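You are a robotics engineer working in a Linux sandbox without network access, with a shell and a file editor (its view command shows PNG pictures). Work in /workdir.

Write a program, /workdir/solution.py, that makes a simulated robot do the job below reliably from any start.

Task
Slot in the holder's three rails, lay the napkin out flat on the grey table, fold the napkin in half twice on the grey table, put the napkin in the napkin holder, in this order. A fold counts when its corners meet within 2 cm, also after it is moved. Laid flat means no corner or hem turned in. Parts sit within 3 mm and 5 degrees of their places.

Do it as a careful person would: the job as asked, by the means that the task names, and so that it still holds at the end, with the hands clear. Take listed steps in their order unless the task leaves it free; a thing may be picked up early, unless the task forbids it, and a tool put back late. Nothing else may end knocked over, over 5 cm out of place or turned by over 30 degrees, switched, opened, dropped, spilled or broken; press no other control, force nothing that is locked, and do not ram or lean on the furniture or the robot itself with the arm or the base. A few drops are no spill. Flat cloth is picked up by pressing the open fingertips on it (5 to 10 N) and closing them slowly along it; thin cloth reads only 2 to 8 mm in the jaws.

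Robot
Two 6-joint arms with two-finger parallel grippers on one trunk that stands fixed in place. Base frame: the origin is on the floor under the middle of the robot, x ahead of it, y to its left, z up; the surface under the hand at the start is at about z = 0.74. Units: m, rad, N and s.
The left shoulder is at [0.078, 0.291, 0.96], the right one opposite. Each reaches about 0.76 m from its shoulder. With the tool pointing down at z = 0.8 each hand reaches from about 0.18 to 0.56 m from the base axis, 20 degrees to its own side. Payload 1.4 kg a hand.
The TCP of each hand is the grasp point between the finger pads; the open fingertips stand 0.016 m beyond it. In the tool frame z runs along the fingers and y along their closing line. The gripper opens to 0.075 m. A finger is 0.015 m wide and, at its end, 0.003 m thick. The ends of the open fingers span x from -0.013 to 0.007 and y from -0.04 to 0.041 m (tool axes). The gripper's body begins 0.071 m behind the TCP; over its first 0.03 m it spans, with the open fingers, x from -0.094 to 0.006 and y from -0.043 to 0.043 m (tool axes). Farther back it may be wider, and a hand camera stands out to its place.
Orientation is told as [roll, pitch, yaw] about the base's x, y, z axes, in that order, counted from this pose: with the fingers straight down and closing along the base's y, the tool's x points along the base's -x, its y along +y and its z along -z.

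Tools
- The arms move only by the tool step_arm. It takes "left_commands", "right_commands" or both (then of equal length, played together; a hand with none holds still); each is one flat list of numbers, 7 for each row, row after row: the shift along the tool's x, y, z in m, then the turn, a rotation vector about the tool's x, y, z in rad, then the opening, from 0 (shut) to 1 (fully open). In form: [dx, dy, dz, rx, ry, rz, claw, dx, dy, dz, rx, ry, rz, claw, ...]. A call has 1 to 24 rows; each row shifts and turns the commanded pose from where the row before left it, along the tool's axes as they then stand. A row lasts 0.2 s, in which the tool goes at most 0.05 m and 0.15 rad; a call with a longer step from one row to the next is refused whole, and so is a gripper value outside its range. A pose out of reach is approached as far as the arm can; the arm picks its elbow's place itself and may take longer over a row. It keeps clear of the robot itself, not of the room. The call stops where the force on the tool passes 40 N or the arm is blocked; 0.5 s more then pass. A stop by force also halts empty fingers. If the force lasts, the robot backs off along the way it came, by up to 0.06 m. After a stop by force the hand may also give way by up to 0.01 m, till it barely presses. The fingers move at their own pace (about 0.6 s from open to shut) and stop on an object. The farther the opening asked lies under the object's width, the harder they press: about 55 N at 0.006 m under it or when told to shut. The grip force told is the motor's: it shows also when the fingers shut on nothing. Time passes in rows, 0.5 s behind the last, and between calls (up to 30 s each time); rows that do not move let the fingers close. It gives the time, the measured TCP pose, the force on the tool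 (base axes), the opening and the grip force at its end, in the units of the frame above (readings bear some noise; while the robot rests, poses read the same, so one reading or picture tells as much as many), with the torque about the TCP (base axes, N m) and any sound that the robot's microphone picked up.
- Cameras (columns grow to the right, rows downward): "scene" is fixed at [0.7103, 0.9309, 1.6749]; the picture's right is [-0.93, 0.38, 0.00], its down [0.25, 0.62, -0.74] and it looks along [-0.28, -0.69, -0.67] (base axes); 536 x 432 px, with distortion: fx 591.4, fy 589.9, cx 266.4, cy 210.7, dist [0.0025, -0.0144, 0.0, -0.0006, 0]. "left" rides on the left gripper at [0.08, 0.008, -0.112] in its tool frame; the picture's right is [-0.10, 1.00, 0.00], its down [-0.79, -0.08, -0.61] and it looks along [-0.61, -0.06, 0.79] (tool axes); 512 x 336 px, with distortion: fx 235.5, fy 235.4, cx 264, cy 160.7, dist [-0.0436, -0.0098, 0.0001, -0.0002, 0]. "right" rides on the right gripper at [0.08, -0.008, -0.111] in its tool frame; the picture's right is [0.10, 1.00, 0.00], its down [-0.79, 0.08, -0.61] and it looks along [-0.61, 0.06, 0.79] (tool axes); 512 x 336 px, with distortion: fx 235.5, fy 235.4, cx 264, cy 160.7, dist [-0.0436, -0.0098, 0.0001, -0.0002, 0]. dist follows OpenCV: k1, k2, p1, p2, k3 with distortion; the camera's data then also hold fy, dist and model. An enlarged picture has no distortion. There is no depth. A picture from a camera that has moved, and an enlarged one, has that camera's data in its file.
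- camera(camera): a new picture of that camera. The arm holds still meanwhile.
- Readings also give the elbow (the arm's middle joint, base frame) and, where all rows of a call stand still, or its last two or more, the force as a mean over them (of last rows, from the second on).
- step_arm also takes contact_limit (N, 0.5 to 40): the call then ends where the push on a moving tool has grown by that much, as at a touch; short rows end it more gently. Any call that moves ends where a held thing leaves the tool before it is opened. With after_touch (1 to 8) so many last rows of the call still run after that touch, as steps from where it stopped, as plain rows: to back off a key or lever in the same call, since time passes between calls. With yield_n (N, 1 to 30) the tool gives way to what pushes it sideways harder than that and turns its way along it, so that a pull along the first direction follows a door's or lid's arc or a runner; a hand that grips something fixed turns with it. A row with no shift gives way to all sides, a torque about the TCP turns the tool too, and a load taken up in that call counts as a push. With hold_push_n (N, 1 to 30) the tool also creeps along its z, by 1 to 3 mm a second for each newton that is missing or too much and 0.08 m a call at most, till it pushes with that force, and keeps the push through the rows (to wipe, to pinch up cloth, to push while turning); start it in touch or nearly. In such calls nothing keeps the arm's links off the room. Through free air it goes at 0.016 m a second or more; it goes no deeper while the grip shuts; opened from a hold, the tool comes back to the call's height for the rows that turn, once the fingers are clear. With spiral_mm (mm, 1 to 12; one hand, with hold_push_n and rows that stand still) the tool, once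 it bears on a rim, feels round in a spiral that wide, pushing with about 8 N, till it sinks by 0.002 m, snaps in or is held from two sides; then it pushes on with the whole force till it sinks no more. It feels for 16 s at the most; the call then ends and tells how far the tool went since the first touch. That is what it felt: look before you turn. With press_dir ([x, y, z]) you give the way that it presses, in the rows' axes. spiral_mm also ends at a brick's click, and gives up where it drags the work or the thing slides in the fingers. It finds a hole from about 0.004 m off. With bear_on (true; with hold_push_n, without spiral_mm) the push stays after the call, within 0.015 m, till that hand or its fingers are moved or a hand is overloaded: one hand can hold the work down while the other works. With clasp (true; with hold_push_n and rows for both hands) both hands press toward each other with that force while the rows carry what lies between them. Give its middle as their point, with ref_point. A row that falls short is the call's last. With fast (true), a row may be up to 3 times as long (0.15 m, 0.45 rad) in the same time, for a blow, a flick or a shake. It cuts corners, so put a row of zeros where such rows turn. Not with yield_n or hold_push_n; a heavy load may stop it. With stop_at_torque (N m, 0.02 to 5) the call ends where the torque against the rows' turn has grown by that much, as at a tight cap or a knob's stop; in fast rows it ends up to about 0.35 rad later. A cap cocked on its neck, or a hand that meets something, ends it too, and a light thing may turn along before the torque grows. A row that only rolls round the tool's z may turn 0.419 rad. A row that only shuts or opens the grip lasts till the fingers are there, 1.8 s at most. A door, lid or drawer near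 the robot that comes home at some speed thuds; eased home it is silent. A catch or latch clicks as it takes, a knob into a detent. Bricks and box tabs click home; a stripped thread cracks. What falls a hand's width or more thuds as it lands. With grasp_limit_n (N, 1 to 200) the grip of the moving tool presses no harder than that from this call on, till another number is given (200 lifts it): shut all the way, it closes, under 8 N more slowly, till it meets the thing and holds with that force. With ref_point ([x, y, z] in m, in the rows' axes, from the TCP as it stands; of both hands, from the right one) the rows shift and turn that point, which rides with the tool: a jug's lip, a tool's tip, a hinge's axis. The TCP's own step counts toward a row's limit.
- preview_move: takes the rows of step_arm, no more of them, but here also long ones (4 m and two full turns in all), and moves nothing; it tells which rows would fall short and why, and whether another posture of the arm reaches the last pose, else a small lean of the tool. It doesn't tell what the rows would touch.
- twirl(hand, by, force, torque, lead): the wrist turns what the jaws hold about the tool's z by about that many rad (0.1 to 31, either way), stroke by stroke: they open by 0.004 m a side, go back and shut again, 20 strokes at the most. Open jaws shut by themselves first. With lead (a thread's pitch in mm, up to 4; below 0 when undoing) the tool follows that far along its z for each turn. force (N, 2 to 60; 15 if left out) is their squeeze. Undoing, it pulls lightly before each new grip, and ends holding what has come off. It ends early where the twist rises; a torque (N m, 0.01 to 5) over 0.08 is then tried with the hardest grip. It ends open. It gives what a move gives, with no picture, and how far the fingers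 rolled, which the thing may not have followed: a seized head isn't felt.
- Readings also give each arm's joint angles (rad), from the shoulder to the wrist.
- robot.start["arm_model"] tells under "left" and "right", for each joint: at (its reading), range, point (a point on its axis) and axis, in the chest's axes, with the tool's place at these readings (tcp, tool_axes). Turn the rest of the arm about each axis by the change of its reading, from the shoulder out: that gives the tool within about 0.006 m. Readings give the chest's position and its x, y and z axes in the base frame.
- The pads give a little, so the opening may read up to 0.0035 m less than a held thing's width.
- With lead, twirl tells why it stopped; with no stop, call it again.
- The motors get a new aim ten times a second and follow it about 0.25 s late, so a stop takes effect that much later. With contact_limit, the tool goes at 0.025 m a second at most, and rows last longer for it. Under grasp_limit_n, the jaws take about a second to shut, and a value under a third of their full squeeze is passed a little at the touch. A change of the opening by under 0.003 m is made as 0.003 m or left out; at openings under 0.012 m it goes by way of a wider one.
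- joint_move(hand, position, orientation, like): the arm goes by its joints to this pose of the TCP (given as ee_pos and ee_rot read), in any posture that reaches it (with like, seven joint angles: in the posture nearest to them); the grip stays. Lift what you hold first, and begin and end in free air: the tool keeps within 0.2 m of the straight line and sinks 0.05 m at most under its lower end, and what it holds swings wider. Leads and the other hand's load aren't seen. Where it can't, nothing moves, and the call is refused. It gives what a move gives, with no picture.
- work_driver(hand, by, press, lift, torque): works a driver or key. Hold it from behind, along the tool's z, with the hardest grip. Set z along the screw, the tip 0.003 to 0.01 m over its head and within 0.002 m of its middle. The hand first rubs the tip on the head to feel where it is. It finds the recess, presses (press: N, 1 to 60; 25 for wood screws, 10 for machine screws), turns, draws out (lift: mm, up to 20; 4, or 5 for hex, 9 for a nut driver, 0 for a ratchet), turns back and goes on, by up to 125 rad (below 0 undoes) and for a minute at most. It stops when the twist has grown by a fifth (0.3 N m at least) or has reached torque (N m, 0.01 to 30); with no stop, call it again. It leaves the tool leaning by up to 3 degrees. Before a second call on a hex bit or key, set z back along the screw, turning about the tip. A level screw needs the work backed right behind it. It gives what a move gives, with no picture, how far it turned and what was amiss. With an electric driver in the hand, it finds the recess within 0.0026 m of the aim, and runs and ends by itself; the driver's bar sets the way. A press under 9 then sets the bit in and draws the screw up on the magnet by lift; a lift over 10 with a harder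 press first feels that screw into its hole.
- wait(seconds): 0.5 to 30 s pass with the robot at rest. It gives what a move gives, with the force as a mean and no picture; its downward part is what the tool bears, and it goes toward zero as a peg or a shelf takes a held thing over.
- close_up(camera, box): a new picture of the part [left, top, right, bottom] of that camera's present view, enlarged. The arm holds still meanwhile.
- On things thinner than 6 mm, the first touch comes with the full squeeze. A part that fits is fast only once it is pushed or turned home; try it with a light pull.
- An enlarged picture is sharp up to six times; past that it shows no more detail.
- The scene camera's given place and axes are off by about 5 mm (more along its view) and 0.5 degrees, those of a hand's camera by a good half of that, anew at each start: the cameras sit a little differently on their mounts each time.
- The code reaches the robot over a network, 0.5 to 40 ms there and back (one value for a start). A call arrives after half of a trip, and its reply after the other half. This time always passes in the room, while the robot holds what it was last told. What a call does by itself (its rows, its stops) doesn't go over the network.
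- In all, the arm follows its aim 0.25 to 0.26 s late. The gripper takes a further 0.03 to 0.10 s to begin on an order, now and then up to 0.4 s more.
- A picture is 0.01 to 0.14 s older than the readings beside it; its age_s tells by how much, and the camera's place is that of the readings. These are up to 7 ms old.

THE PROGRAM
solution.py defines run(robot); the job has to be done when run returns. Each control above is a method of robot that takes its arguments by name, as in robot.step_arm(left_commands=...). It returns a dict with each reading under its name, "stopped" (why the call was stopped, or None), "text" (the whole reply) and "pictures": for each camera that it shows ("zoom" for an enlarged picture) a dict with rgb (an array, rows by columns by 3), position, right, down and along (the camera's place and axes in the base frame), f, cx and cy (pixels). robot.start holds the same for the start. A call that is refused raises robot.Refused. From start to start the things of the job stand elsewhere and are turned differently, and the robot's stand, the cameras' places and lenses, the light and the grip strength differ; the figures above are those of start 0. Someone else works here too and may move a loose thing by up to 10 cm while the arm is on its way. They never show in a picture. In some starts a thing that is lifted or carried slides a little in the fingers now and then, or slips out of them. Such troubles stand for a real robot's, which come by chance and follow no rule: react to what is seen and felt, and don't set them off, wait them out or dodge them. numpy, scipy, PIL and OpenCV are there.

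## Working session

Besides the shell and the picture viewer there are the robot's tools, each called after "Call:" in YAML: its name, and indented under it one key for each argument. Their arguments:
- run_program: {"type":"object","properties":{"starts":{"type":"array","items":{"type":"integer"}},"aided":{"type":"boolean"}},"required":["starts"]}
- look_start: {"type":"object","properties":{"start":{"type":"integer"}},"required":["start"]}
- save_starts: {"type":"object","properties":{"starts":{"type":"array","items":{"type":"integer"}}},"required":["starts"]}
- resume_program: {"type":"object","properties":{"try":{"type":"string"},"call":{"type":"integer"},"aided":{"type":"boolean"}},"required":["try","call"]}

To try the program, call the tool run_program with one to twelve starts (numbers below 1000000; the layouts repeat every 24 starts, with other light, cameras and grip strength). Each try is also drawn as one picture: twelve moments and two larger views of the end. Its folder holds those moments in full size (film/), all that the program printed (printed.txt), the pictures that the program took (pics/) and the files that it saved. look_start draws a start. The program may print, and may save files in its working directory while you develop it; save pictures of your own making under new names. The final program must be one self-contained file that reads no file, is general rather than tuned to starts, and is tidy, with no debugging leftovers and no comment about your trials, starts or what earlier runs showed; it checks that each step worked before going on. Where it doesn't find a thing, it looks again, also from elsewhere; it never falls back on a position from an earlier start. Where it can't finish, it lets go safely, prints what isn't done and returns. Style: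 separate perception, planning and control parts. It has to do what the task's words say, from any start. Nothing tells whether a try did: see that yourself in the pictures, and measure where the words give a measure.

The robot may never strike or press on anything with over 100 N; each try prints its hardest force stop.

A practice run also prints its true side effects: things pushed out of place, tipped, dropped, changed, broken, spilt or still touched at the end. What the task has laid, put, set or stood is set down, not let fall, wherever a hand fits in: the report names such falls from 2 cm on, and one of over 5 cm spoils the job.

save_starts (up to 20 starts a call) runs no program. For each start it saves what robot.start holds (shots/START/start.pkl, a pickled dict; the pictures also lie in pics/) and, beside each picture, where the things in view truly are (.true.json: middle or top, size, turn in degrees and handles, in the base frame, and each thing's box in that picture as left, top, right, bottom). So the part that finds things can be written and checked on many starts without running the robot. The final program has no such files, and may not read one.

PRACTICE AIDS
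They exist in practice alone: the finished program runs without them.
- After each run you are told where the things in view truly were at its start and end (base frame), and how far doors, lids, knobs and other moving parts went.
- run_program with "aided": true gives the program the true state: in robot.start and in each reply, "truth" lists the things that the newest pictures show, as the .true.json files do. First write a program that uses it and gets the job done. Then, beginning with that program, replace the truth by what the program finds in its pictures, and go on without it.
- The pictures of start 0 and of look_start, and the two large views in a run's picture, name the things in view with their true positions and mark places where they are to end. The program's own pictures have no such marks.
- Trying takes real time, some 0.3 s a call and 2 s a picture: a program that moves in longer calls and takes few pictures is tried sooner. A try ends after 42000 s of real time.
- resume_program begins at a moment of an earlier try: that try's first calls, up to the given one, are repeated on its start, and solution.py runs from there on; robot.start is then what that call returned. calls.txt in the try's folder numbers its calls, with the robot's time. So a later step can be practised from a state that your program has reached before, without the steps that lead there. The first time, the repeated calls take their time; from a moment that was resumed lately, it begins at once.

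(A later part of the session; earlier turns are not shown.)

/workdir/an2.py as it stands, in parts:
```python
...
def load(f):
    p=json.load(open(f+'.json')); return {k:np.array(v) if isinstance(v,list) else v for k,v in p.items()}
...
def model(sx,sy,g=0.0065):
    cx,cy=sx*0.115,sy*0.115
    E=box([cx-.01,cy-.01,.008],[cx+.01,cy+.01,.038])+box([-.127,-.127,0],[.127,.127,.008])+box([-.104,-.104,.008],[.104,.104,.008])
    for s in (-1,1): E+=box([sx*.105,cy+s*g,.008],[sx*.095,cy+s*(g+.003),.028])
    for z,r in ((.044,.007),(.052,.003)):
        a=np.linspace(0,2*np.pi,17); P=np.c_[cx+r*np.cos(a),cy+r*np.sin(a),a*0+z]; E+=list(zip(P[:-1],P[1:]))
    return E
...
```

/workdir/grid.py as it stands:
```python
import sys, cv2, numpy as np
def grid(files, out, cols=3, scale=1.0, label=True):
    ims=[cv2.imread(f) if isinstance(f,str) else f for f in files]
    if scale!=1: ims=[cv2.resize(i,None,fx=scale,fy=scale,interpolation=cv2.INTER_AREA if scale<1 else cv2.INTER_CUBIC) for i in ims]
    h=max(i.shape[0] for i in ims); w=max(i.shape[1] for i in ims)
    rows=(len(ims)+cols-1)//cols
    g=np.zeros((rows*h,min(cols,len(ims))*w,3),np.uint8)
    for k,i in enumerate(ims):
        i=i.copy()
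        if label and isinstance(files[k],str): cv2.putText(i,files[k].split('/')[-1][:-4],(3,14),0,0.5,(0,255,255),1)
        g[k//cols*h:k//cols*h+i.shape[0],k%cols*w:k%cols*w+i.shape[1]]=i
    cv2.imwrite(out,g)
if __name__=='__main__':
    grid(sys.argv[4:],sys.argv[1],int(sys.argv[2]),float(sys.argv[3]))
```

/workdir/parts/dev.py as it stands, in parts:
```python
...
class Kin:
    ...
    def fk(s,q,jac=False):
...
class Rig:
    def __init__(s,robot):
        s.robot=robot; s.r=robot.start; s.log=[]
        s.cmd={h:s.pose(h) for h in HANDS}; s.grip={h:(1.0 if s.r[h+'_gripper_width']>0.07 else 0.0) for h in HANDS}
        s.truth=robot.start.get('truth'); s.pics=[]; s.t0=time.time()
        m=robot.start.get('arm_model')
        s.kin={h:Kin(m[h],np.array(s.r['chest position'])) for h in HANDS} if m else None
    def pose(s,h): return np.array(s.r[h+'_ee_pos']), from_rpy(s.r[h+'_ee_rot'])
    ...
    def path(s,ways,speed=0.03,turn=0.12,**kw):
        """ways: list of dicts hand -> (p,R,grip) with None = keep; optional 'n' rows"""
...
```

View /workdir/view/a.png

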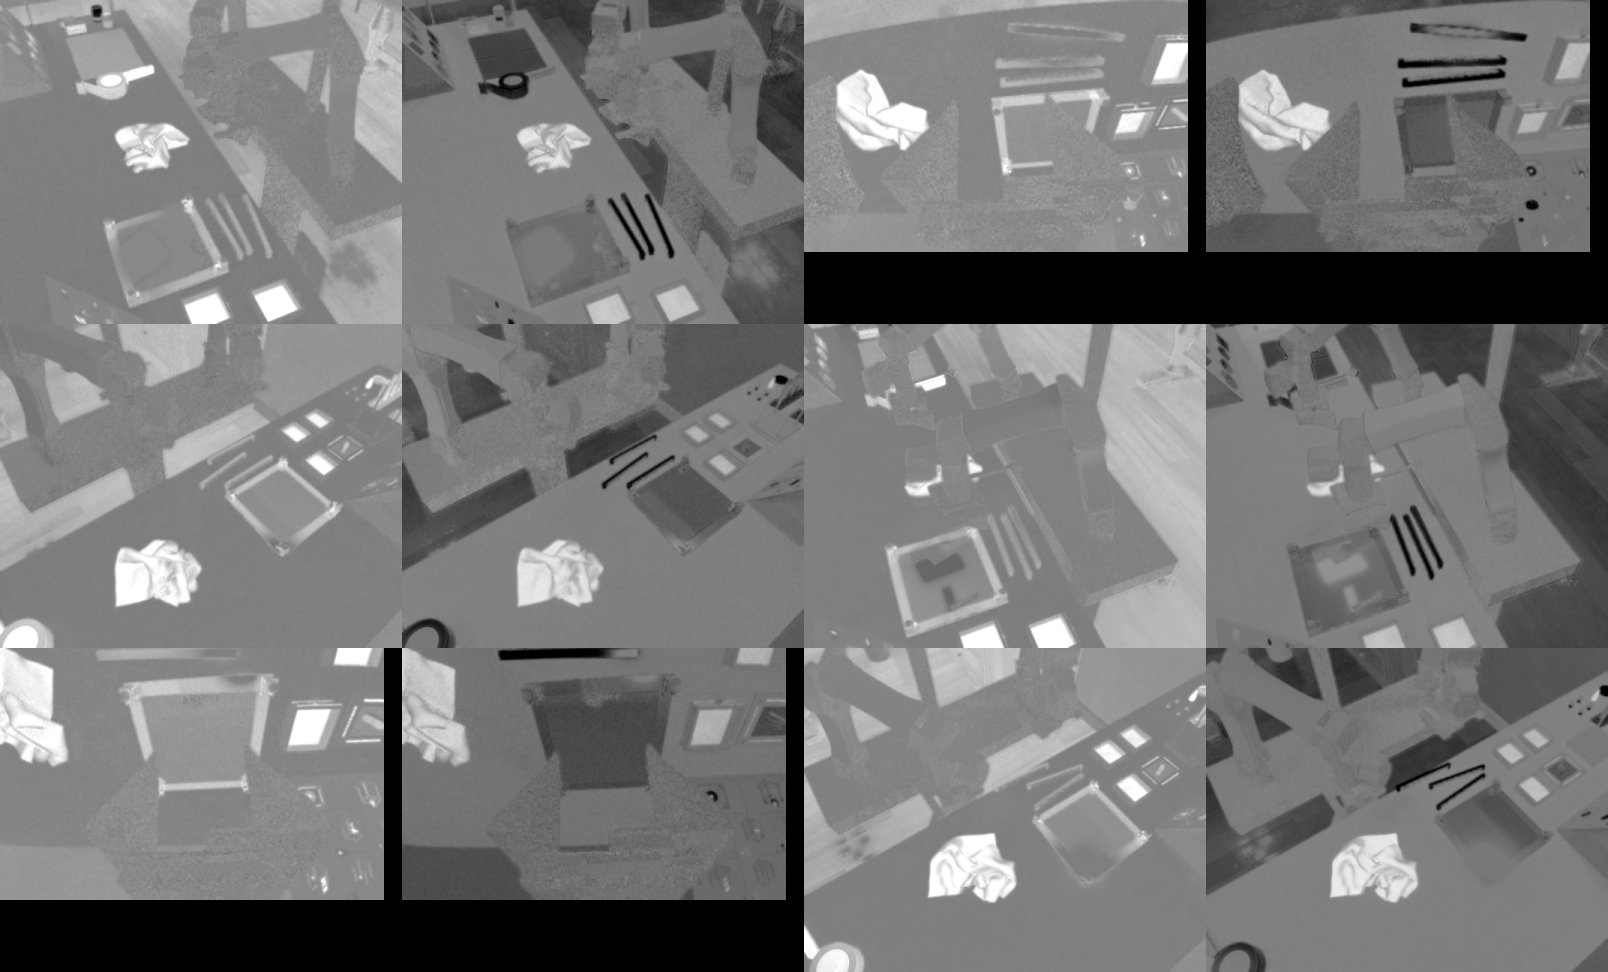

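```bash
cd /workdir; cat > parts/p10_geometry.py <<'EOF'


# =============================================================================
# Geometry
# =============================================================================

UP = np.array([0.0, 0.0, 1.0])
FINGERS_DOWN = np.diag([-1.0, 1.0, -1.0])


def unit(v):
    v = np.asarray(v, float)
    return v / max(np.linalg.norm(v), 1e-12)


def norm(v):
    return float(np.linalg.norm(v))


def rot(vector):
    return cv2.Rodrigues(np.asarray(vector, float).reshape(3, 1))[0]


def rotvec(matrix):
    return Rotation.from_matrix(matrix).as_rotvec()


def heading(v):
    return float(np.arctan2(v[1], v[0]))


def direction(angle):
    return np.array([np.cos(angle), np.sin(angle), 0.0])


def wrap(angle, period=2 * np.pi):
    return (angle + period / 2) % period - period / 2


def at_height(point, z):
    return np.array([point[0], point[1], z], float)


class Pose:
    """A rigid frame: origin p and axes R (columns)."""

    def __init__(self, p=(0.0, 0.0, 0.0), R=None):
        self.p = np.array(p, float)
        self.R = np.eye(3) if R is None else np.array(R, float)

    def __matmul__(self, other):
        if isinstance(other, Pose):
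            return Pose(self.R @ other.p + self.p, self.R @ other.R)
        return np.asarray(other, float) @ self.R.T + self.p

    def inverse(self):
        return Pose(-self.R.T @ self.p, self.R.T)

    def shifted(self, shift):
        return Pose(self.p + shift, self.R)

    def turned(self, vector, pivot=None):
        pivot = self.p if pivot is None else pivot
        turn = rot(vector)
        return Pose(pivot + turn @ (self.p - pivot), turn @ self.R)

    def toward(self, other, part):
        return Pose(self.p + part * (other.p - self.p), self.R @ rot(part * rotvec(self.R.T @ other.R)))

    def gap(self, other):
        """Distance and angle to another frame."""
        return norm(other.p - self.p), norm(rotvec(self.R.T @ other.R))

    @property
    def yaw(self):
        return heading(self.R[:, 0])


def flat_pose(point, yaw):
    return Pose(point, rot(yaw * UP))


def tool_axes(yaw, lean=(0.0, 0.0)):
    """Fingers down and turned by yaw, then leaning toward the level vector lean by its length."""
    return rot([lean[1], -lean[0], 0.0]) @ rot(yaw * UP) @ FINGERS_DOWN
EOF
cat > parts/p20_view.py <<'EOF'


# =============================================================================
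# Perception: pictures and colours
# =============================================================================

class View:
    """A picture with its camera model. grey is the table's colour in that camera."""

    def __init__(self, picture, grey=None):
        self.rgb = picture["rgb"]
        axes = np.array([picture["right"], picture["down"], picture["along"]], float).T
        self.pose = Pose(picture["position"], Rotation.from_matrix(axes).as_matrix())
        self.focal = np.array([picture["f"], picture.get("fy", picture["f"])], float)
        self.centre = np.array([picture["cx"], picture["cy"]], float)
        self.dist = np.array(picture.get("dist", np.zeros(5)), float)
        self.size = np.array(self.rgb.shape[1::-1])
        logs = np.log(cv2.GaussianBlur(self.rgb.astype(np.float32), (0, 0), 0.6) + 8)
        red, blue = logs[..., 0] - logs[..., 1], logs[..., 2] - logs[..., 1]
        self.light = logs[..., 1]
        self.grey = self.table_colour(red, blue) if grey is None else grey
        self.red, self.blue = red - np.float32(self.grey[0]), blue - np.float32(self.grey[1])
        self.light = self.light - np.float32(self.grey[2])

    def table_colour(self, red, blue):
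        """The commonest colour where the table in front of the robot must lie."""
        x, y = np.meshgrid(np.linspace(0.28, 0.72, 45), np.linspace(-0.55, 0.55, 110))
        pixels = self.project(np.c_[x.ravel(), y.ravel(), np.full(x.size, TABLE_Z)])
        u, v = np.round(pixels[self.shows(pixels)]).astype(int).T
        colours = np.c_[red[v, u], blue[v, u], self.light[v, u]]
        colours = colours[(np.abs(colours[:, :2]).max(axis=1) < 0.25) & (colours[:, 2] > 4.45)
                          & (self.rgb[v, u].max(axis=1) < 245)]
        if len(colours) < 20:
            return np.array([0.0, 0.0, 5.0])
        trials = colours[::max(1, len(colours) // 150)]
        near = np.abs(trials[:, None, :2] - colours[None, :, :2]).max(axis=2) < 0.02
        return np.median(colours[near[near.sum(axis=1).argmax()]], axis=0)

    def placed(self, pose):
        """The same picture, taken to be seen from another camera pose."""
        other = copy.copy(self)
        other.pose = pose
        return other

    def project(self, points):
        local = (np.asarray(points, float) - self.pose.p) @ self.pose.R
        x, y = (local[..., i] / np.maximum(local[..., 2], 1e-4) for i in (0, 1))
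        k1, k2, p1, p2 = self.dist[:4]
        r2 = np.minimum(x * x + y * y, 2.2)
        scale = 1 + k1 * r2 + k2 * r2 * r2
        bent = np.stack([x * scale + 2 * p1 * x * y + p2 * (r2 + 2 * x * x),
                         y * scale + 2 * p2 * x * y + p1 * (r2 + 2 * y * y)], axis=-1)
        return np.clip(bent * self.focal + self.centre, -1e4, 1e4)

    def rays(self, pixels):
        bent = (np.asarray(pixels, float) - self.centre) / self.focal
        straight = bent
        for _ in range(6):
            r2 = (straight ** 2).sum(axis=-1, keepdims=True)
            straight = bent / (1 + self.dist[0] * r2 + self.dist[1] * r2 * r2)
        return np.concatenate([straight, np.ones_like(straight[..., :1])], axis=-1) @ self.pose.R.T

    def on_level(self, pixels, z):
        rays = self.rays(pixels)
        return self.pose.p + rays * ((z - self.pose.p[2]) / np.minimum(rays[..., 2:], -1e-3))

    def shows(self, pixels, margin=1):
        return ((pixels >= margin) & (pixels <= self.size - 1 - margin)).all(axis=-1)

    def sample(self, image, pixels):
        """Values of an image of this view at the pixels; 0 outside."""
        pixels = np.asarray(pixels, np.float32)
        grid = pixels if pixels.ndim == 3 else pixels.reshape(-1, 1, 2)
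        values = cv2.remap(image.astype(np.float32, copy=False), grid, None, cv2.INTER_LINEAR)
        return values.reshape(pixels.shape[:-1])

    @property
    def purple(self):
        return np.minimum(self.red, self.blue * 1.3)

    @property
    def gold(self):
        return np.maximum(-self.blue - 0.5 * np.maximum(self.red, 0), 0) * (self.red > -0.08)

    @property
    def copper(self):
        return np.clip(self.red, -0.05, 0.3) * (self.blue < 0.1) * (self.blue > -0.4)

    @property
    def robot(self):
        """Where the dark, colourless hands or arms are."""
        tint = cv2.blur(self.red, (3, 3)), cv2.blur(self.blue, (3, 3))
        return (self.light < -0.45) & (np.abs(tint[0]) < 0.11) & (np.abs(tint[1]) < 0.11)


class Chart:
    """A level grid over the table: rows along x, columns along y."""

    def __init__(self, low, high, cell):
        self.low, self.cell = np.array(low[:2], float), cell
        self.shape = tuple(np.ceil((np.array(high[:2]) - self.low) / cell).astype(int) + 1)

    def points(self, z):
        return self.point(np.moveaxis(np.indices(self.shape), 0, -1), z)

    def point(self, index, z):
        xy = self.low + self.cell * np.asarray(index, float)
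        return np.concatenate([xy, np.full_like(xy[..., :1], z)], axis=-1)

    def index(self, points):
        return (np.asarray(points, float)[..., :2] - self.low) / self.cell

    def draw(self, view, image, z):
        return view.sample(image, view.project(self.points(z)))


def find_steps(view, image, points, along, toward, reach, least):
    """Looks across model edges for the image's rise in the direction toward.

    Gives the pixels found, the edges' normals in the picture, and which of them count."""
    pixels = view.project(points)
    tangent = view.project(points + 1e-3 * along) - pixels
    tangent /= np.maximum(np.linalg.norm(tangent, axis=1, keepdims=True), 1e-9)
    normal = tangent[:, ::-1] * [1, -1]
    normal *= np.where(((view.project(points + 1e-3 * toward) - pixels) * normal).sum(axis=1) < 0, -1, 1)[:, None]
    offsets = np.arange(-reach - 3, reach + 3.01, 0.5)
    lines = pixels[:, None] + offsets[None, :, None] * normal[:, None]
    profile = sum(view.sample(image, lines + side * tangent[:, None]) for side in (-1.5, 0, 1.5)) / 3
    rise = ndimage.gaussian_filter1d(profile, 2.0, axis=1, order=1)[:, 5:-5] * 6
    best = (rise * (1 - 0.3 * (offsets[5:-5] / (reach + 1)) ** 2))[:, 1:-1].argmax(axis=1) + 1
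    before, peak, after = (rise[np.arange(len(best)), best + i] for i in (-1, 0, 1))
    fine = np.clip(0.5 * (before - after) / np.minimum(before - 2 * peak + after, -1e-6), -1, 1)
    found = pixels + (offsets[5:-5][best] + 0.5 * fine)[:, None] * normal
    return found, normal, view.shows(found, 4) & view.shows(pixels, 4) & (peak > least)


def fit_edges(view, frame, points, found, normal, guess, slack, pivot, scale):
    """Moves a frame so that its points fall on the edges found.

    slack tells how far it may well be from the guess (shift, then turn about the pivot)."""
    def pose_of(v):
        return guess.turned(v[3:], pivot).shifted(v[:3])

    def misfit(v):
        return ((view.project(pose_of(v) @ points) - found) * normal).sum(axis=1)

    turn = rotvec(frame.R @ guess.R.T)
    v = np.r_[frame.p - guess.turned(turn, pivot).p, turn]
    for _ in range(6):
        errors = misfit(v)
        slopes = np.array([(misfit(v + 1e-5 * axis) - errors) / 1e-5 for axis in np.eye(6)]).T
        weights = 1 / (1 + (errors / scale) ** 2) ** 2 / max(scale, 1.0) ** 2
        normal_matrix = slopes.T @ (weights[:, None] * slopes) + np.diag(1 / np.square(slack))
        v = v - np.linalg.solve(normal_matrix, slopes.T @ (weights * errors) + v / np.square(slack))
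    return pose_of(v), misfit(v)
EOF
cat > parts/p00_head.py <<'EOF'
"""Builds the napkin holder, spreads the napkin, folds it twice and puts it in the holder."""

import copy

import cv2
import numpy as np
from scipy import ndimage
from scipy.spatial.transform import Rotation

HANDS = ("left", "right")
TABLE_Z = 0.74

# The holder, measured from the middle of its underside.
BASE_HALF, BASE_TOP = 0.127, 0.008
MIRROR_HALF = 0.104
POST_AT, POST_HALF, POST_TOP = 0.115, 0.010, 0.038
CHEEK_TOP = 0.0275
PEARL_Z, PEARL_RADIUS = 0.0445, 0.007

RAIL_LENGTH, RAIL_WIDTH, RAIL_HEIGHT = 0.208, 0.012, 0.024
EOF
cat > parts/p22_holder.py <<'EOF'


# =============================================================================
# Perception: the holder
# =============================================================================

def spot_holder(view, near=None):
    """The holder's rough pose from its copper frame, and how well that shows."""
    low, high = ((0.1, -0.45), (0.9, 0.75)) if near is None else (near.p - 0.27, near.p + 0.27)
    chart = Chart(low, high, 0.004)
    copper = chart.draw(view, np.minimum(view.copper, 0.2) / 0.2, TABLE_Z + BASE_TOP)
    grid = np.moveaxis(np.indices((75, 75)), 0, -1) * chart.cell - 37 * chart.cell
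    best = (-1.0, None)
    for yaw in np.radians(np.arange(-44, 45, 4)):
        ring = np.abs(grid @ rot(yaw * UP)[:2, :2]).max(axis=-1)
        frame = (ring > MIRROR_HALF) & (ring < BASE_HALF)
        around = ~frame & (ring > MIRROR_HALF - 0.02) & (ring < BASE_HALF + 0.015)
        score = cv2.filter2D(copper, -1, (frame / frame.sum() - around / around.sum()).astype(np.float32),
                             borderType=cv2.BORDER_CONSTANT)
        index = np.unravel_index(score.argmax(), score.shape)
        if score[index] > best[0]:
            best = (float(score[index]), flat_pose(chart.point(index, TABLE_Z), yaw))
    return best[1], best[0]


def holder_edges(eye):
    """Points on the copper frame's edges as seen from eye (holder axes), their run and the copper's side."""
    points, along, toward = [], [], []
    for side in range(4):
        out, run = direction(side * np.pi / 2), direction((side + 1) * np.pi / 2)
        outer_z = 0.0022 if eye @ out > BASE_HALF else BASE_TOP - 0.0004
        for half, z, sign in ((MIRROR_HALF, BASE_TOP, 1), (BASE_HALF - 0.0002, outer_z, -1)):
            for s in np.linspace(-0.094, 0.094, 40):
                points.append(half * out + s * run + z * UP)
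                along.append(run)
                toward.append(sign * out)
    return np.array(points), np.array(along), np.array(toward)


def hidden_by(box, half, eye, points):
    """Which points lie behind a box (pose of its middle, half sizes) as seen from the eye."""
    start = box.inverse() @ eye
    rays = box.inverse() @ points - start
    rays[np.abs(rays) < 1e-9] = 1e-9
    a, b = (-np.asarray(half) - start) / rays, (np.asarray(half) - start) / rays
    enter, leave = np.minimum(a, b).max(axis=1), np.maximum(a, b).min(axis=1)
    return (enter < leave) & (enter < 1) & (leave > 0)


def fit_holder(view, guess, slack, reaches=(14, 7, 3, 2), rails=()):
    """Refines the holder's pose on the frame's edges. Gives the pose and the count of points that agree."""
    points, along, toward = holder_edges(guess.inverse() @ view.pose.p)
    clear = np.ones(len(points), bool)
    for x, y in ((-1, -1), (-1, 1), (1, -1), (1, 1)):
        post = guess @ Pose([x * POST_AT, y * POST_AT, 0.03])
        clear &= ~hidden_by(post, (0.014, 0.014, 0.022), view.pose.p, guess @ points)
    for rail in rails:
        clear &= ~hidden_by(rail, RAIL_HALF + 0.002, view.pose.p, guess @ points)
    points, along, toward = points[clear], along[clear], toward[clear]
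    blocked = cv2.dilate((view.fingers | (view.purple > 0.12)).astype(np.uint8), np.ones((7, 7), np.uint8))
    copper, frame, agree = view.copper, guess, 0
    for reach in reaches:
        found, normal, good = find_steps(view, copper, frame @ points, along @ frame.R.T, toward @ frame.R.T,
                                         reach, 0.06)
        good &= view.sample(blocked, found) == 0
        if good.sum() < 20:
            return frame, 0
        frame, errors = fit_edges(view, frame, points[good], found[good], normal[good], guess, slack,
                                  view.pose.p, max(0.25 * reach, 0.7))
        agree = int((np.abs(errors) < 0.8).sum())
    DEBUG['holder'] = (found[good], errors, points[good])  #DEV
    return frame, agree
EOF
echo 'RAIL_HALF = np.array([RAIL_LENGTH, RAIL_WIDTH, RAIL_HEIGHT]) / 2
DEBUG = {}  #DEV' >> parts/p00_head.py
cat > lib.py <<'EOF'
import glob,pickle,json,sys,time,os
src=''.join(open(f).read() for f in sorted(glob.glob('/workdir/parts/p[0-9]*.py')))
exec(compile(src,'all_parts','exec'))
from grid import grid
np.set_printoptions(precision=4, suppress=True, linewidth=170)
def big(v,s=1): return cv2.resize(v.rgb[...,::-1].copy(),None,fx=s,fy=s,interpolation=cv2.INTER_CUBIC)
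def dots(im,P,col,s=1,r=1):
    for p in np.reshape(P,(-1,2)): cv2.circle(im,tuple((((p+.5)*s-.5)*16).astype(int)),int(r*16),col,-1,cv2.LINE_AA,4)
def text(im,t,y=14): cv2.putText(im,t,(3,y),0,0.5,(0,0,0),3); cv2.putText(im,t,(3,y),0,0.5,(0,255,255),1)
EOF
cat > an4.py <<'EOF'
from lib import *
View.fingers=property(lambda s: s.robot)
ims=[];out=[]
for f in sorted(glob.glob('runs/006*/data.pkl')):
    d=pickle.load(open(f,'rb')); st=d['start']
    H=Pose([t for t in st['truth'] if t['name']=='napkin holder' and 'top' in t][0]['top']).shifted([0,0,-.008])
    grey=View(st['pictures']['left']).grey
    v=View(st['pictures']['scene']); g,sc=spot_holder(v); F,n=fit_holder(v,g,np.r_[[.01,.01,.004],[.01,.01,.05]],(4,3,2)); print(f,'scene',round(sc,2),n,(F.p-H.p)*1000,np.degrees(rotvec(F.R)))
    for p in d['pics']:
        if p['cam']!='left' or 'dist' not in p: continue
        v=View(p,grey); g,sc=spot_holder(v,H); F,n=fit_holder(v,g,np.r_[[.02]*3,[.08]*3])
        cam=H@F.inverse()@v.pose; r=p['r']; T=Pose(r['left_ee_pos'],Rotation.from_euler('xyz',r['left_ee_rot']).as_matrix()@FINGERS_DOWN); Tt=H@F.inverse()@T
        print(f'{sc:.2f} {n:3d}',np.round(r['left_joint angles'],2)[[0,1,3,4,5,6]],'tcp',((Tt.p-T.p)*1000).round(1),'rot',np.degrees(rotvec(Tt.R@T.R.T)).round(2),'rms %.2f'%np.sqrt(np.mean(np.minimum(DEBUG['holder'][1]**2,1))))
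        im=big(v); P,e,_=DEBUG['holder']; dots(im,P[abs(e)<.8],(0,255,0)); dots(im,P[abs(e)>=.8],(0,0,255)); ims.append(im)
        out.append((f,r,T.p,T.R,Tt.p,Tt.R,n,p['cmd']['left']))
grid(ims[15:24],'view/a.png',3); pickle.dump(out,open('err.pkl','wb'))
EOF
python3 an4.py
```

```text
runs/006_start13/data.pkl scene 0.58 203 [ 0.6495  6.5031 -2.3743] [ 0.0636 -0.0621 -0.1773]
0.53 198 [0.41 0.34 1.42 1.36 1.58 0.43] tcp [-4.5 -3.5  4.4] rot [-1.14 -0.93  0.7 ] rms 0.24
0.53 192 [0.38 0.49 1.18 1.5  1.56 0.39] tcp [ 3.2 -5.4  3.6] rot [-1.29 -2.13  0.43] rms 0.41
0.52 175 [0.6  0.79 1.29 1.05 1.58 0.59] tcp [-1.2  3.4  8.8] rot [-1.    0.39 -0.07] rms 0.26
0.44 188 [0.08 0.54 1.76 0.82 1.58 0.11] tcp [ 0.  -2.9  4.4] rot [-1.16 -0.62  1.07] rms 0.23
0.45 166 [ 0.41  0.27  1.7   1.14  1.58 -1.04] tcp [-3.1 -0.1  1.7] rot [-1.38 -0.75  1.78] rms 0.33
0.50 212 [ 0.46  0.4   1.48  1.21  1.58 -0.27] tcp [-1.3 -0.6  3.1] rot [-1.   -0.77 -1.67] rms 0.32
0.56 208 [0.34 0.36 1.56 1.2  1.58 0.99] tcp [-2.2 -1.   4.7] rot [-0.99 -0.38 -1.92] rms 0.40
0.51 182 [0.45 0.3  1.65 1.17 1.58 1.91] tcp [-0.4  1.   3.8] rot [-0.69  0.07 -1.8 ] rms 0.37
0.58 236 [ 0.63 -0.17  1.94  1.1   1.76  0.64] tcp [-2.8 -4.6  3.5] rot [-1.43  0.09  1.89] rms 0.29
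0.43 179 [ 0.83 -0.35  2.29  0.94  1.87  0.75] tcp [-5.1 -0.4  5.2] rot [-0.4   1.21 -0.97] rms 0.27
0.48 202 [ 0.54 -0.56  2.54  0.78  1.8   0.5 ] tcp [ 3.5 -1.7  7.1] rot [-0.96  0.62  0.17] rms 0.48
0.44 163 [1.12 0.12 2.02 0.77 1.95 1.06] tcp [ 2.5  3.7 -7.9] rot [ 1.05 -0.27 -1.25] rms 0.57
0.37 152 [0.39 0.77 1.01 1.17 1.65 0.41] tcp [ 3.3 -5.7  6.4] rot [-1.69 -2.39  0.67] rms 0.23
0.27 121 [ 0.41  0.85  1.22  0.78  1.71 -1.14] tcp [-4.1 -3.9  2.9] rot [-0.73  1.07  2.13] rms 0.30
0.26 110 [ 0.41  0.85  1.23  0.76  1.71 -1.17] tcp [-1.8 -2.8  1.8] rot [-0.34  0.38 -0.17] rms 0.34
runs/006_start18/data.pkl scene 0.43 167 [11.3402  1.9585 -0.4387] [ 0.0046 -0.08    0.3469]
0.51 215 [0.25 0.48 1.23 1.41 1.56 0.26] tcp [-3.9  3.7  5.9] rot [ 1.04 -0.76  1.61] rms 0.39
0.50 193 [0.24 0.56 1.08 1.51 1.56 0.25] tcp [-2.1  1.   5.6] rot [ 1.18 -1.48  1.94] rms 0.40
0.34 184 [0.46 0.83 1.23 1.03 1.58 0.45] tcp [-3.7  7.6 10.1] rot [ 1.42 -0.25  1.59] rms 0.28
0.56 189 [-0.04  0.68  1.56  0.86  1.58 -0.02] tcp [-3.6 -1.2  3.6] rot [1.07 0.37 2.63] rms 0.19
0.52 191 [ 0.24  0.34  1.62  1.11  1.58 -1.21] tcp [-1.7  8.6  2.6] rot [-0.05 -0.53  3.74] rms 0.32
0.57 218 [ 0.31  0.45  1.42  1.18  1.58 -0.42] tcp [-1.8  8.6  4.2] rot [ 0.66 -0.79  0.02] rms 0.31
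0.58 201 [0.18 0.44 1.48 1.18 1.58 0.84] tcp [-6.2  1.8  3.5] rot [ 1.76  0.55 -0.38] rms 0.38
0.48 177 [0.28 0.36 1.6  1.14 1.58 1.74] tcp [-5.5  2.4  4.9] rot [ 1.95  0.3  -0.01] rms 0.39
0.61 229 [ 0.38 -0.16  1.98  0.99  1.7   0.41] tcp [-4.5  3.7  2.7] rot [ 0.41 -0.29  3.93] rms 0.27
0.46 192 [ 0.5  -0.39  2.37  0.8   1.77  0.44] tcp [-7.1  7.1  4.4] rot [0.94 0.46 1.78] rms 0.39
0.51 214 [ 0.26 -0.46  2.52  0.65  1.7   0.26] tcp [-9.5  5.1  2. ] rot [0.94 0.22 3.27] rms 0.41
0.37 206 [0.96 0.06 2.09 0.68 1.93 0.87] tcp [ 0.7  9.7 -1.9] rot [ 1.34 -1.61  1.2 ] rms 0.40
0.41 164 [0.29 0.91 0.71 1.32 1.64 0.31] tcp [-1.8  5.   3.5] rot [ 0.78 -1.14  2.26] rms 0.23
0.31 127 [ 0.32  0.97  1.02  0.84  1.69 -1.23] tcp [-4.6  2.6  3.2] rot [0.22 0.94 3.49] rms 0.29
0.29 115 [ 0.32  0.96  1.03  0.82  1.69 -1.26] tcp [-0.2  1.9  2.5] rot [0.79 1.06 2.02] rms 0.36
runs/006_start3/data.pkl scene 0.58 213 [ 8.7486 -0.6564  5.857 ] [ 0.1113  0.377  -0.2626]
0.49 202 [-0.01  0.22  1.6   1.32  1.57 -0.01] tcp [-2.8  0.1 -1.2] rot [0.48 1.63 0.54] rms 0.27
0.56 198 [-0.01  0.43  1.27  1.48  1.57 -0.01] tcp [ 2.3  1.1 -1.1] rot [0.6  0.15 0.61] rms 0.33
0.53 178 [0.28 0.6  1.6  0.94 1.57 0.26] tcp [-4.6  8.8  4.9] rot [1.36 2.71 0.16] rms 0.32
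0.53 187 [-0.3   0.57  1.63  0.89  1.57 -0.27] tcp [ 1.7 -6.4 -1.4] rot [-0.2   1.87  1.21] rms 0.37
0.53 182 [-0.04  0.22  1.73  1.17  1.57 -1.49] tcp [ 2.   2.5 -3.5] rot [-0.18  1.72  2.34] rms 0.32
0.54 231 [ 0.06  0.3   1.61  1.2   1.57 -0.67] tcp [-0.3  3.9 -2.6] rot [ 0.3   1.33 -0.5 ] rms 0.40
0.55 201 [-0.09  0.33  1.58  1.22  1.57  0.57] tcp [-1.4 -1.4 -1.2] rot [ 0.53  1.98 -0.87] rms 0.42
0.47 189 [-0.    0.22  1.73  1.19  1.57  1.47] tcp [ 0.1 -1.  -3. ] rot [1.01 2.92 0.09] rms 0.38
0.42 227 [-0.01 -0.3   2.01  1.12  1.58  0.02] tcp [-1.3 -0.1 -4.4] rot [-0.06  2.22  2.42] rms 0.25
0.33 185 [-0.02 -0.6   2.36  1.    1.57 -0.01] tcp [-3.   0.7 -3.5] rot [0.28 2.63 0.8 ] rms 0.31
0.35 195 [-0.02 -0.6   2.36  0.97  1.57 -0.01] tcp [-1.3  0.9 -4.9] rot [0.12 2.01 0.8 ] rms 0.32
0.53 210 [ 0.9  -0.17  2.1   0.95  1.87  0.83] tcp [ 2.9 12.2 -5.1] rot [ 2.44  0.81 -0.08] rms 0.23
0.41 158 [0.21 0.76 0.87 1.34 1.61 0.23] tcp [ 5.6 -3.4 -2.1] rot [1.25 0.57 1.29] rms 0.17
0.31 112 [ 0.24  0.78  1.23  0.88  1.65 -1.3 ] tcp [-1.9 -4.5 -6. ] rot [1.87 3.17 2.36] rms 0.43
0.29 104 [ 0.24  0.77  1.23  0.87  1.65 -1.34] tcp [ 0.8 -5.5 -8. ] rot [2.45 2.78 0.18] rms 0.46
runs/006_start7/data.pkl scene 0.68 159 [13.0854 -5.3237 -1.1007] [0.0928 0.0103 0.2467]
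0.50 188 [0.33 0.09 1.73 1.32 1.58 0.34] tcp [-4.  -2.2  3. ] rot [0.17 0.47 3.22] rms 0.37
0.47 189 [0.27 0.33 1.38 1.47 1.56 0.29] tcp [ 1.5 -2.5  3.5] rot [0.16 0.07 2.78] rms 0.39
0.50 188 [0.54 0.59 1.59 0.96 1.56 0.52] tcp [-3.4  3.5  3.6] rot [0.08 1.   2.15] rms 0.43
0.55 174 [-0.06  0.43  1.91  0.83  1.57 -0.02] tcp [-0.4 -1.6  3.2] rot [-0.55  1.09  3.3 ] rms 0.25
0.55 181 [ 0.3   0.12  1.85  1.19  1.57 -1.16] tcp [-2.9  5.9  1.1] rot [-0.58  0.76  2.78] rms 0.36
0.57 215 [ 0.37  0.24  1.68  1.22  1.57 -0.36] tcp [-2.2  2.7  2.6] rot [-0.29  0.74  2.5 ] rms 0.41
0.52 160 [0.22 0.21 1.72 1.22 1.57 0.89] tcp [ 0.3 -1.4  4.4] rot [-0.23  1.15  2.24] rms 0.39
0.51 178 [0.34 0.13 1.81 1.21 1.56 1.8 ] tcp [4.4 1.1 3.5] rot [0.19 1.44 2.76] rms 0.35
0.62 231 [ 0.5  -0.34  2.01  1.21  1.71  0.52] tcp [-4.3  0.5  1.9] rot [-0.8   0.99  3.33] rms 0.25
0.50 188 [ 0.73 -0.61  2.35  1.12  1.81  0.66] tcp [-4.5  1.6  1.1] rot [-0.39  1.1   2.35] rms 0.33
0.51 208 [ 0.55 -0.72  2.46  1.06  1.79  0.52] tcp [-4.6  0.9  0.9] rot [-0.68  0.87  2.36] rms 0.25
0.50 201 [1.19 0.   2.   0.98 1.92 1.14] tcp [-0.8  3.5 -1.6] rot [0.34 0.49 2.39] rms 0.27
0.40 164 [0.38 0.62 1.16 1.21 1.63 0.41] tcp [-1.8  2.8  3.9] rot [-0.67  0.41  2.71] rms 0.22
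0.32 113 [ 0.41  0.69  1.42  0.78  1.69 -1.14] tcp [-4.3  1.4 -1. ] rot [-0.16  1.46  2.64] rms 0.40
0.31 115 [ 0.41  0.69  1.42  0.76  1.69 -1.17] tcp [-1.5  1.3 -3.4] rot [0.24 2.29 2.55] rms 0.46
```

View /workdir/view/a.png

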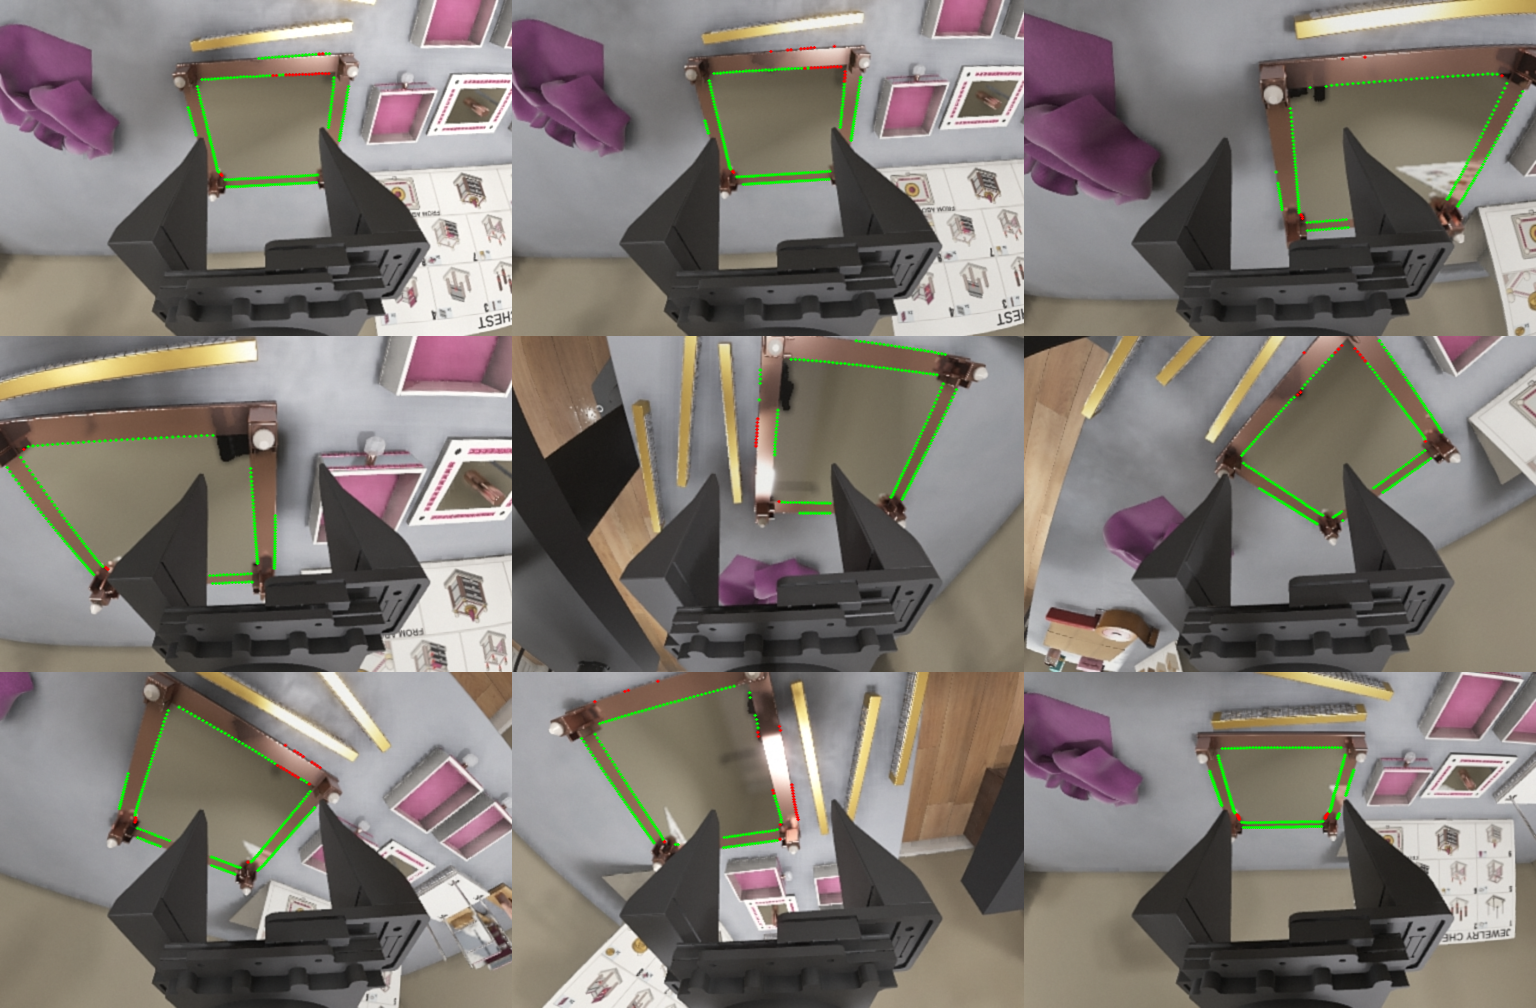

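```bash
cd /workdir; cat > an5.py <<'EOF'
import sys; sys.path.insert(0,'parts')
from dev import *
from scipy.optimize import least_squares
out=pickle.load(open('err.pkl','rb')); files=sorted({o[0] for o in out})
D=[]
for f in files:
    st=pickle.load(open(f,'rb'))['start']; K=Kin(st['arm_model']['left'],np.array(st['chest position'])); prev=None
    for o in out:
        if o[0]!=f: continue
        _,r,p,R,pt,Rt,n,cmd=o; q=np.array(r['left_joint angles']); _,_,J=K.fk(q,True)
        e=np.r_[pt-p,rotvec(Rt@R.T)]; dq=np.linalg.solve(J,e); mv=np.zeros(6) if prev is None else (q-prev)[K.j]; prev=q
        tau=J.T@np.r_[r['left_wrist_force'],r['left_torque']]
        if f in files[:2]: print((dq*1000).round(0),' mv',mv.round(2),'T',r['left_torque'])
        if n>150 and mv.any(): D.append((files.index(f),J,R,e,mv,q[K.j]))
    print()
def res(v,show=False):
    out=[]
    for k,J,R,e,mv,q in D:
        g=-J[2]  # lever of the tool's weight
        dq=v[k*12:k*12+6]+v[48:54]*np.sign(mv)+v[54:60]*g
        m=v[k*12+6:k*12+12]
        pr=J@dq+np.r_[R@(m[:3]+np.cross(m[3:],[-.08,0,.112])),R@m[3:]]
        out.append((pr-e)/np.r_[[.001]*3,[.005]*3])
    out=np.array(out)
    if show: print('rms mm',out[:,:3].std(0),'deg',np.degrees(out[:,3:].std(0)*.005))
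    pri=np.concatenate([v[k*12:k*12+12]/np.r_[[.02]*6,[.002]*3,[.004]*3] for k in range(4)])
    return np.r_[out.ravel(),pri,v[48:54]/.05,v[54:]/.1]
s=least_squares(res,np.zeros(60)); res(s.x,True); print((s.x[:48].reshape(4,12)*1000).round(1),'backlash',s.x[48:54]*1000,'grav',s.x[54:]*1000,sep='\n')
EOF
python3 an5.py
```

```text
[  7. -33.  25. -14. -11.  20.]  mv [0. 0. 0. 0. 0. 0.] T [0.02, -0.06, 0.06]
[  6. -22.  10. -32.  -7.  13.]  mv [-0.03  0.15 -0.25  0.14 -0.01 -0.04] T [0.02, -0.04, 0.09]
[-11. -26.  11.  11. -18. -12.]  mv [ 0.22  0.3   0.12 -0.45  0.02  0.2 ] T [0.06, 0.09, -0.06]
[ -3. -18.   7.  -1. -19.  16.]  mv [-0.52 -0.25  0.47 -0.23  0.   -0.48] T [0.02, 0.05, 0.05]
[ -6. -27.  24. -19. -16.  26.]  mv [ 0.34 -0.27 -0.06  0.32 -0.   -1.15] T [-0.02, -0.05, 0.03]
[  1. -26.  21. -16. -11. -27.]  mv [ 0.05  0.13 -0.23  0.07  0.    0.77] T [-0.07, 0.0, -0.04]
[ -0. -15.   3.  -0. -15. -33.]  mv [-0.13 -0.05  0.09 -0.01  0.    1.26] T [0.05, 0.07, -0.05]
[ -9.  -4.  -8.   7. -12. -40.]  mv [ 0.11 -0.06  0.08 -0.03  0.    0.92] T [0.02, 0.07, -0.11]
[ 8. -7. -7. 10. -9. 46.]  mv [ 0.18 -0.47  0.29 -0.07  0.18 -1.27] T [-0.06, 0.1, -0.02]
[  2.  -9. -17.  33. -23.  -9.]  mv [ 0.2  -0.18  0.35 -0.17  0.11  0.11] T [0.08, 0.06, -0.06]
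[-23.  13. -35.  20. -26. -12.]  mv [-0.29 -0.21  0.25 -0.16 -0.07 -0.25] T [0.06, 0.08, 0.11]
[ -7.   9.  22. -30.   5. -33.]  mv [ 0.58  0.68 -0.52 -0.01  0.15  0.55] T [-0.02, 0.03, -0.04]
[  4. -37.  40. -52.  -8.  18.]  mv [-0.73  0.65 -1.01  0.4  -0.31 -0.64] T [-0.06, -0.04, 0.05]
[  7.   9. -36.  46.  -6.  48.]  mv [ 0.02  0.08  0.21 -0.39  0.06 -1.55] T [0.05, 0.05, 0.08]
[ 4. -2. -6. 13. -7.  4.]  mv [ 0.    0.    0.   -0.02  0.   -0.03] T [0.03, 0.07, 0.06]

[ -1. -29.  17.   3.  22.  27.]  mv [0. 0. 0. 0. 0. 0.] T [-0.07, -0.02, 0.04]
[  6. -32.  23. -11.  26.  40.]  mv [-0.    0.09 -0.15  0.1   0.   -0.01] T [-0.01, 0.01, 0.05]
[ -4. -35.  21.  22.  25.  22.]  mv [ 0.22  0.26  0.15 -0.47  0.02  0.2 ] T [-0.03, 0.09, -0.08]
[  6. -13.   8.  12.  21.  51.]  mv [-0.51 -0.15  0.33 -0.18  0.   -0.46] T [-0.06, 0.06, 0.09]
[-22. -13.   8.  -4.   5.  43.]  mv [ 0.29 -0.34  0.06  0.25 -0.01 -1.19] T [-0.08, -0.04, 0.02]
[-13. -29.  25.  -7.  14. -14.]  mv [ 0.07  0.11 -0.19  0.07  0.    0.79] T [-0.05, 0.0, -0.04]
[ 11. -12.   1.  26.  29.   3.]  mv [-0.13 -0.01  0.05 -0.01  0.    1.26] T [-0.01, 0.02, -0.05]
[ 12. -13.  -8.  35.  32.  10.]  mv [ 0.1  -0.08  0.12 -0.04 -0.    0.9 ] T [0.03, 0.05, -0.04]
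[  3. -20.   5.  21.  32.  66.]  mv [ 0.11 -0.52  0.38 -0.14  0.12 -1.33] T [-0.03, 0.08, 0.06]
[ -2. -27.  -4.  51.  20.  24.]  mv [ 0.12 -0.23  0.39 -0.2   0.06  0.03] T [0.0, 0.1, -0.06]
[ 10. -39.  10.  45.  42.  55.]  mv [-0.24 -0.07  0.15 -0.15 -0.06 -0.18] T [0.03, 0.04, 0.08]
[  2. -19.  32.  -6.  42.  11.]  mv [ 0.7   0.52 -0.42  0.02  0.22  0.62] T [-0.04, 0.03, -0.06]
[ -3. -50.  79. -41.  26.  32.]  mv [-0.66  0.85 -1.38  0.64 -0.29 -0.57] T [0.04, -0.06, 0.07]
[  2.  11. -38.  52.  18.  61.]  mv [ 0.03  0.06  0.3  -0.47  0.06 -1.53] T [0.01, 0.04, 0.07]
[  2.  31. -73.  67.  19.  33.]  mv [ 0.   -0.01  0.01 -0.03  0.   -0.03] T [0.03, 0.01, 0.08]



rms mm [2.3376 1.9885 2.3565] deg [0.3239 0.5162 0.5987]
[[ -5.7   4.2 -13.   -4.  -15.2  -6.1   0.2  -1.3  -1.2   2.2  -9.    0.8]
 [ -2.8  10.3  -9.    6.2  17.9  23.6   3.1   0.8  -4.1  -3.8 -13.1  -1.3]
 [  2.7  28.3 -25.6  22.1   7.8  13.3  -1.8   0.4   0.6  -2.9  -4.2  -0.7]
 [-13.8  18.4 -28.8  18.1  -9.1  32.6   2.4  -0.8  -1.1   0.2  -4.   -0.9]]
backlash
[ -4.7963  -1.6067  -4.4379 -10.6693  -2.3359 -17.5959]
grav
[ -0.     -34.6458  64.8279 -98.7741 -94.671   59.0422]
```

```bash
cd /workdir
cat > parts/p40_kin.py <<'EOF'


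# =============================================================================
# Planning: what the arms can reach
# =============================================================================

class Chain:
    """One arm's kinematics, from the robot's arm model. Works on the six joints that move."""

    MOVING = [0, 1, 3, 4, 5, 6]
    MARGIN = np.array([0.05, 0.06, 0.05, 0.05, 0.05, 0.08])
    LEAST_BEND = 0.25

    def __init__(self, model, chest):
        self.zero = np.array(model["at"])[self.MOVING]
        self.points = chest @ np.array(model["point"])[self.MOVING]
        self.axes = np.array([unit(a) for a in np.array(model["axis"])[self.MOVING]]) @ chest.R.T
        self.tool = chest @ Pose(model["tcp"], Rotation.from_matrix(np.array(model["tool_axes"]).T).as_matrix())
        self.low, self.high = (np.array(model["range"])[self.MOVING].T + [self.MARGIN, -self.MARGIN])
        upper, fore = unit(self.points[2] - self.points[1]), unit(self.points[3] - self.points[2])
        self.low[2] = self.zero[2] - np.arccos(upper @ fore) + self.LEAST_BEND
        self.base = self.points[0]

    def frames(self, q):
        """The tool's pose, and each joint's axis and a point on it."""
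        R, p, axes, points = np.eye(3), np.zeros(3), [], []
        for axis, point, angle in zip(self.axes, self.points, q - self.zero):
            axes.append(R @ axis)
            points.append(R @ point + p)
            R = R @ rot(axis * angle)
            p = points[-1] - R @ point
        return Pose(p, R) @ self.tool, np.array(axes), np.array(points)

    def forward(self, q):
        return self.frames(q)[0]

    def jacobian(self, q):
        tool, axes, points = self.frames(q)
        return tool, np.vstack([np.cross(axes, tool.p - points).T, axes.T])

    def solve(self, pose, q=None):
        """The joint angles nearest to reaching the pose, and whether they do reach it."""
        if q is None:
            side, out = self.axes[0, 2], heading(pose @ [-0.044, 0, -0.166] - self.base)
            roll = wrap(heading(pose.R[:, 1]) - np.pi / 2 - out)
            q = np.array([side * out, 0.5, 1.6, 0.8, np.pi / 2, -side * roll])
        q, last = np.clip(q, self.low, self.high), np.inf
        for _ in range(30):
            tool, slopes = self.jacobian(q)
            error = np.r_[pose.p - tool.p, cv2.Rodrigues(pose.R @ tool.R.T)[0].ravel()]
            if norm(error) < 1e-4 or abs(last - norm(error)) < 1e-6:
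                break
            step = np.linalg.solve(slopes.T @ slopes + 1e-5 * np.eye(6), slopes.T @ error)
            q, last = np.clip(q + step * min(1.0, 0.5 / np.abs(step).max()), self.low, self.high), norm(error)
        return q, norm(error) < 1e-3

    def reaches(self, pose):
        return self.solve(pose)[1]
EOF
cat > build.py <<'EOF'
import sys,glob,re
src=''.join(open(f).read() for f in sorted(glob.glob('/workdir/parts/p[0-9]*.py')))
if len(sys.argv)>1 and sys.argv[1]!='final':
    for a in sys.argv[1:]: src+='\n'+open(a).read()
else:
    src=''.join(l for l in src.splitlines(True) if not l.rstrip().endswith('#DEV'))
open('/workdir/solution.py','w').write(src); compile(src,'solution.py','exec'); print(len(src.splitlines()),'lines')
EOF
cat > exp.py <<'EOF'
import sys,time,os,pickle
np.set_printoptions(precision=4, suppress=True, linewidth=170)
def run(robot):
    sys.stdout=open('log.txt','w',buffering=1)
    r=robot.start; chest=Pose(r['chest position'],np.array(r['chest axes']).T)
    C={h:Chain(r['arm_model'][h],chest) for h in HANDS}
    Q=lambda h: np.array(r[h+'_joint angles'])[Chain.MOVING]
    aim={}
    for h,s in zip(HANDS,(1,-1)):
        aim[h]=Pose([0.42,s*0.25,0.88],tool_axes(0)); t=r['time_s']
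        r=robot.joint_move(hand=h,position=list(aim[h].p),orientation=[0,0,0]); print('jm',r['time_s']-t,r[h+'_ee_pos'],r[h+'_ee_rot'])
        t=r['time_s']; r=robot.joint_move(hand=h,position=list(aim[h].p),orientation=[0,0,0]); print('jm',r['time_s']-t,r[h+'_ee_pos'],r[h+'_ee_rot'])
    qc={h:C[h].solve(aim[h])[0] for h in HANDS}
    for step,n in [(0.1,5),(0.01,1),(0.004,1),(-0.1,5),(-0.01,1),(-0.004,1),(0.1,2),(0.01,1),(-0.1,2),(-0.01,1),(0.3,5),(-0.3,5)]:
        rows={h:[] for h in HANDS}
        for h in HANDS:
            for i in range(n):
                qc[h]=qc[h]+step/n*np.array([1,-.7,.7,-1,1,1]); P=C[h].forward(qc[h]); d=aim[h].inverse()@P; aim[h]=P
                rows[h]+=[*d.p,*rotvec(d.R),1.0]
        r=robot.step_arm(left_commands=rows['left'],right_commands=rows['right'])
        s=f'{step} {n}'
        for h in HANDS:
            J=C[h].jacobian(Q(h))[1]
            s+=f' | {((qc[h]-Q(h))*1000).round(0)}'
            if h=='left': s+=f" F{(J[:3].T@r[h+'_wrist_force']).round(2)} T{(J[3:].T@r[h+'_torque']).round(2)[3:]}"
        print(s)
EOF
python3 build.py exp.py
```

```text
419 lines
```

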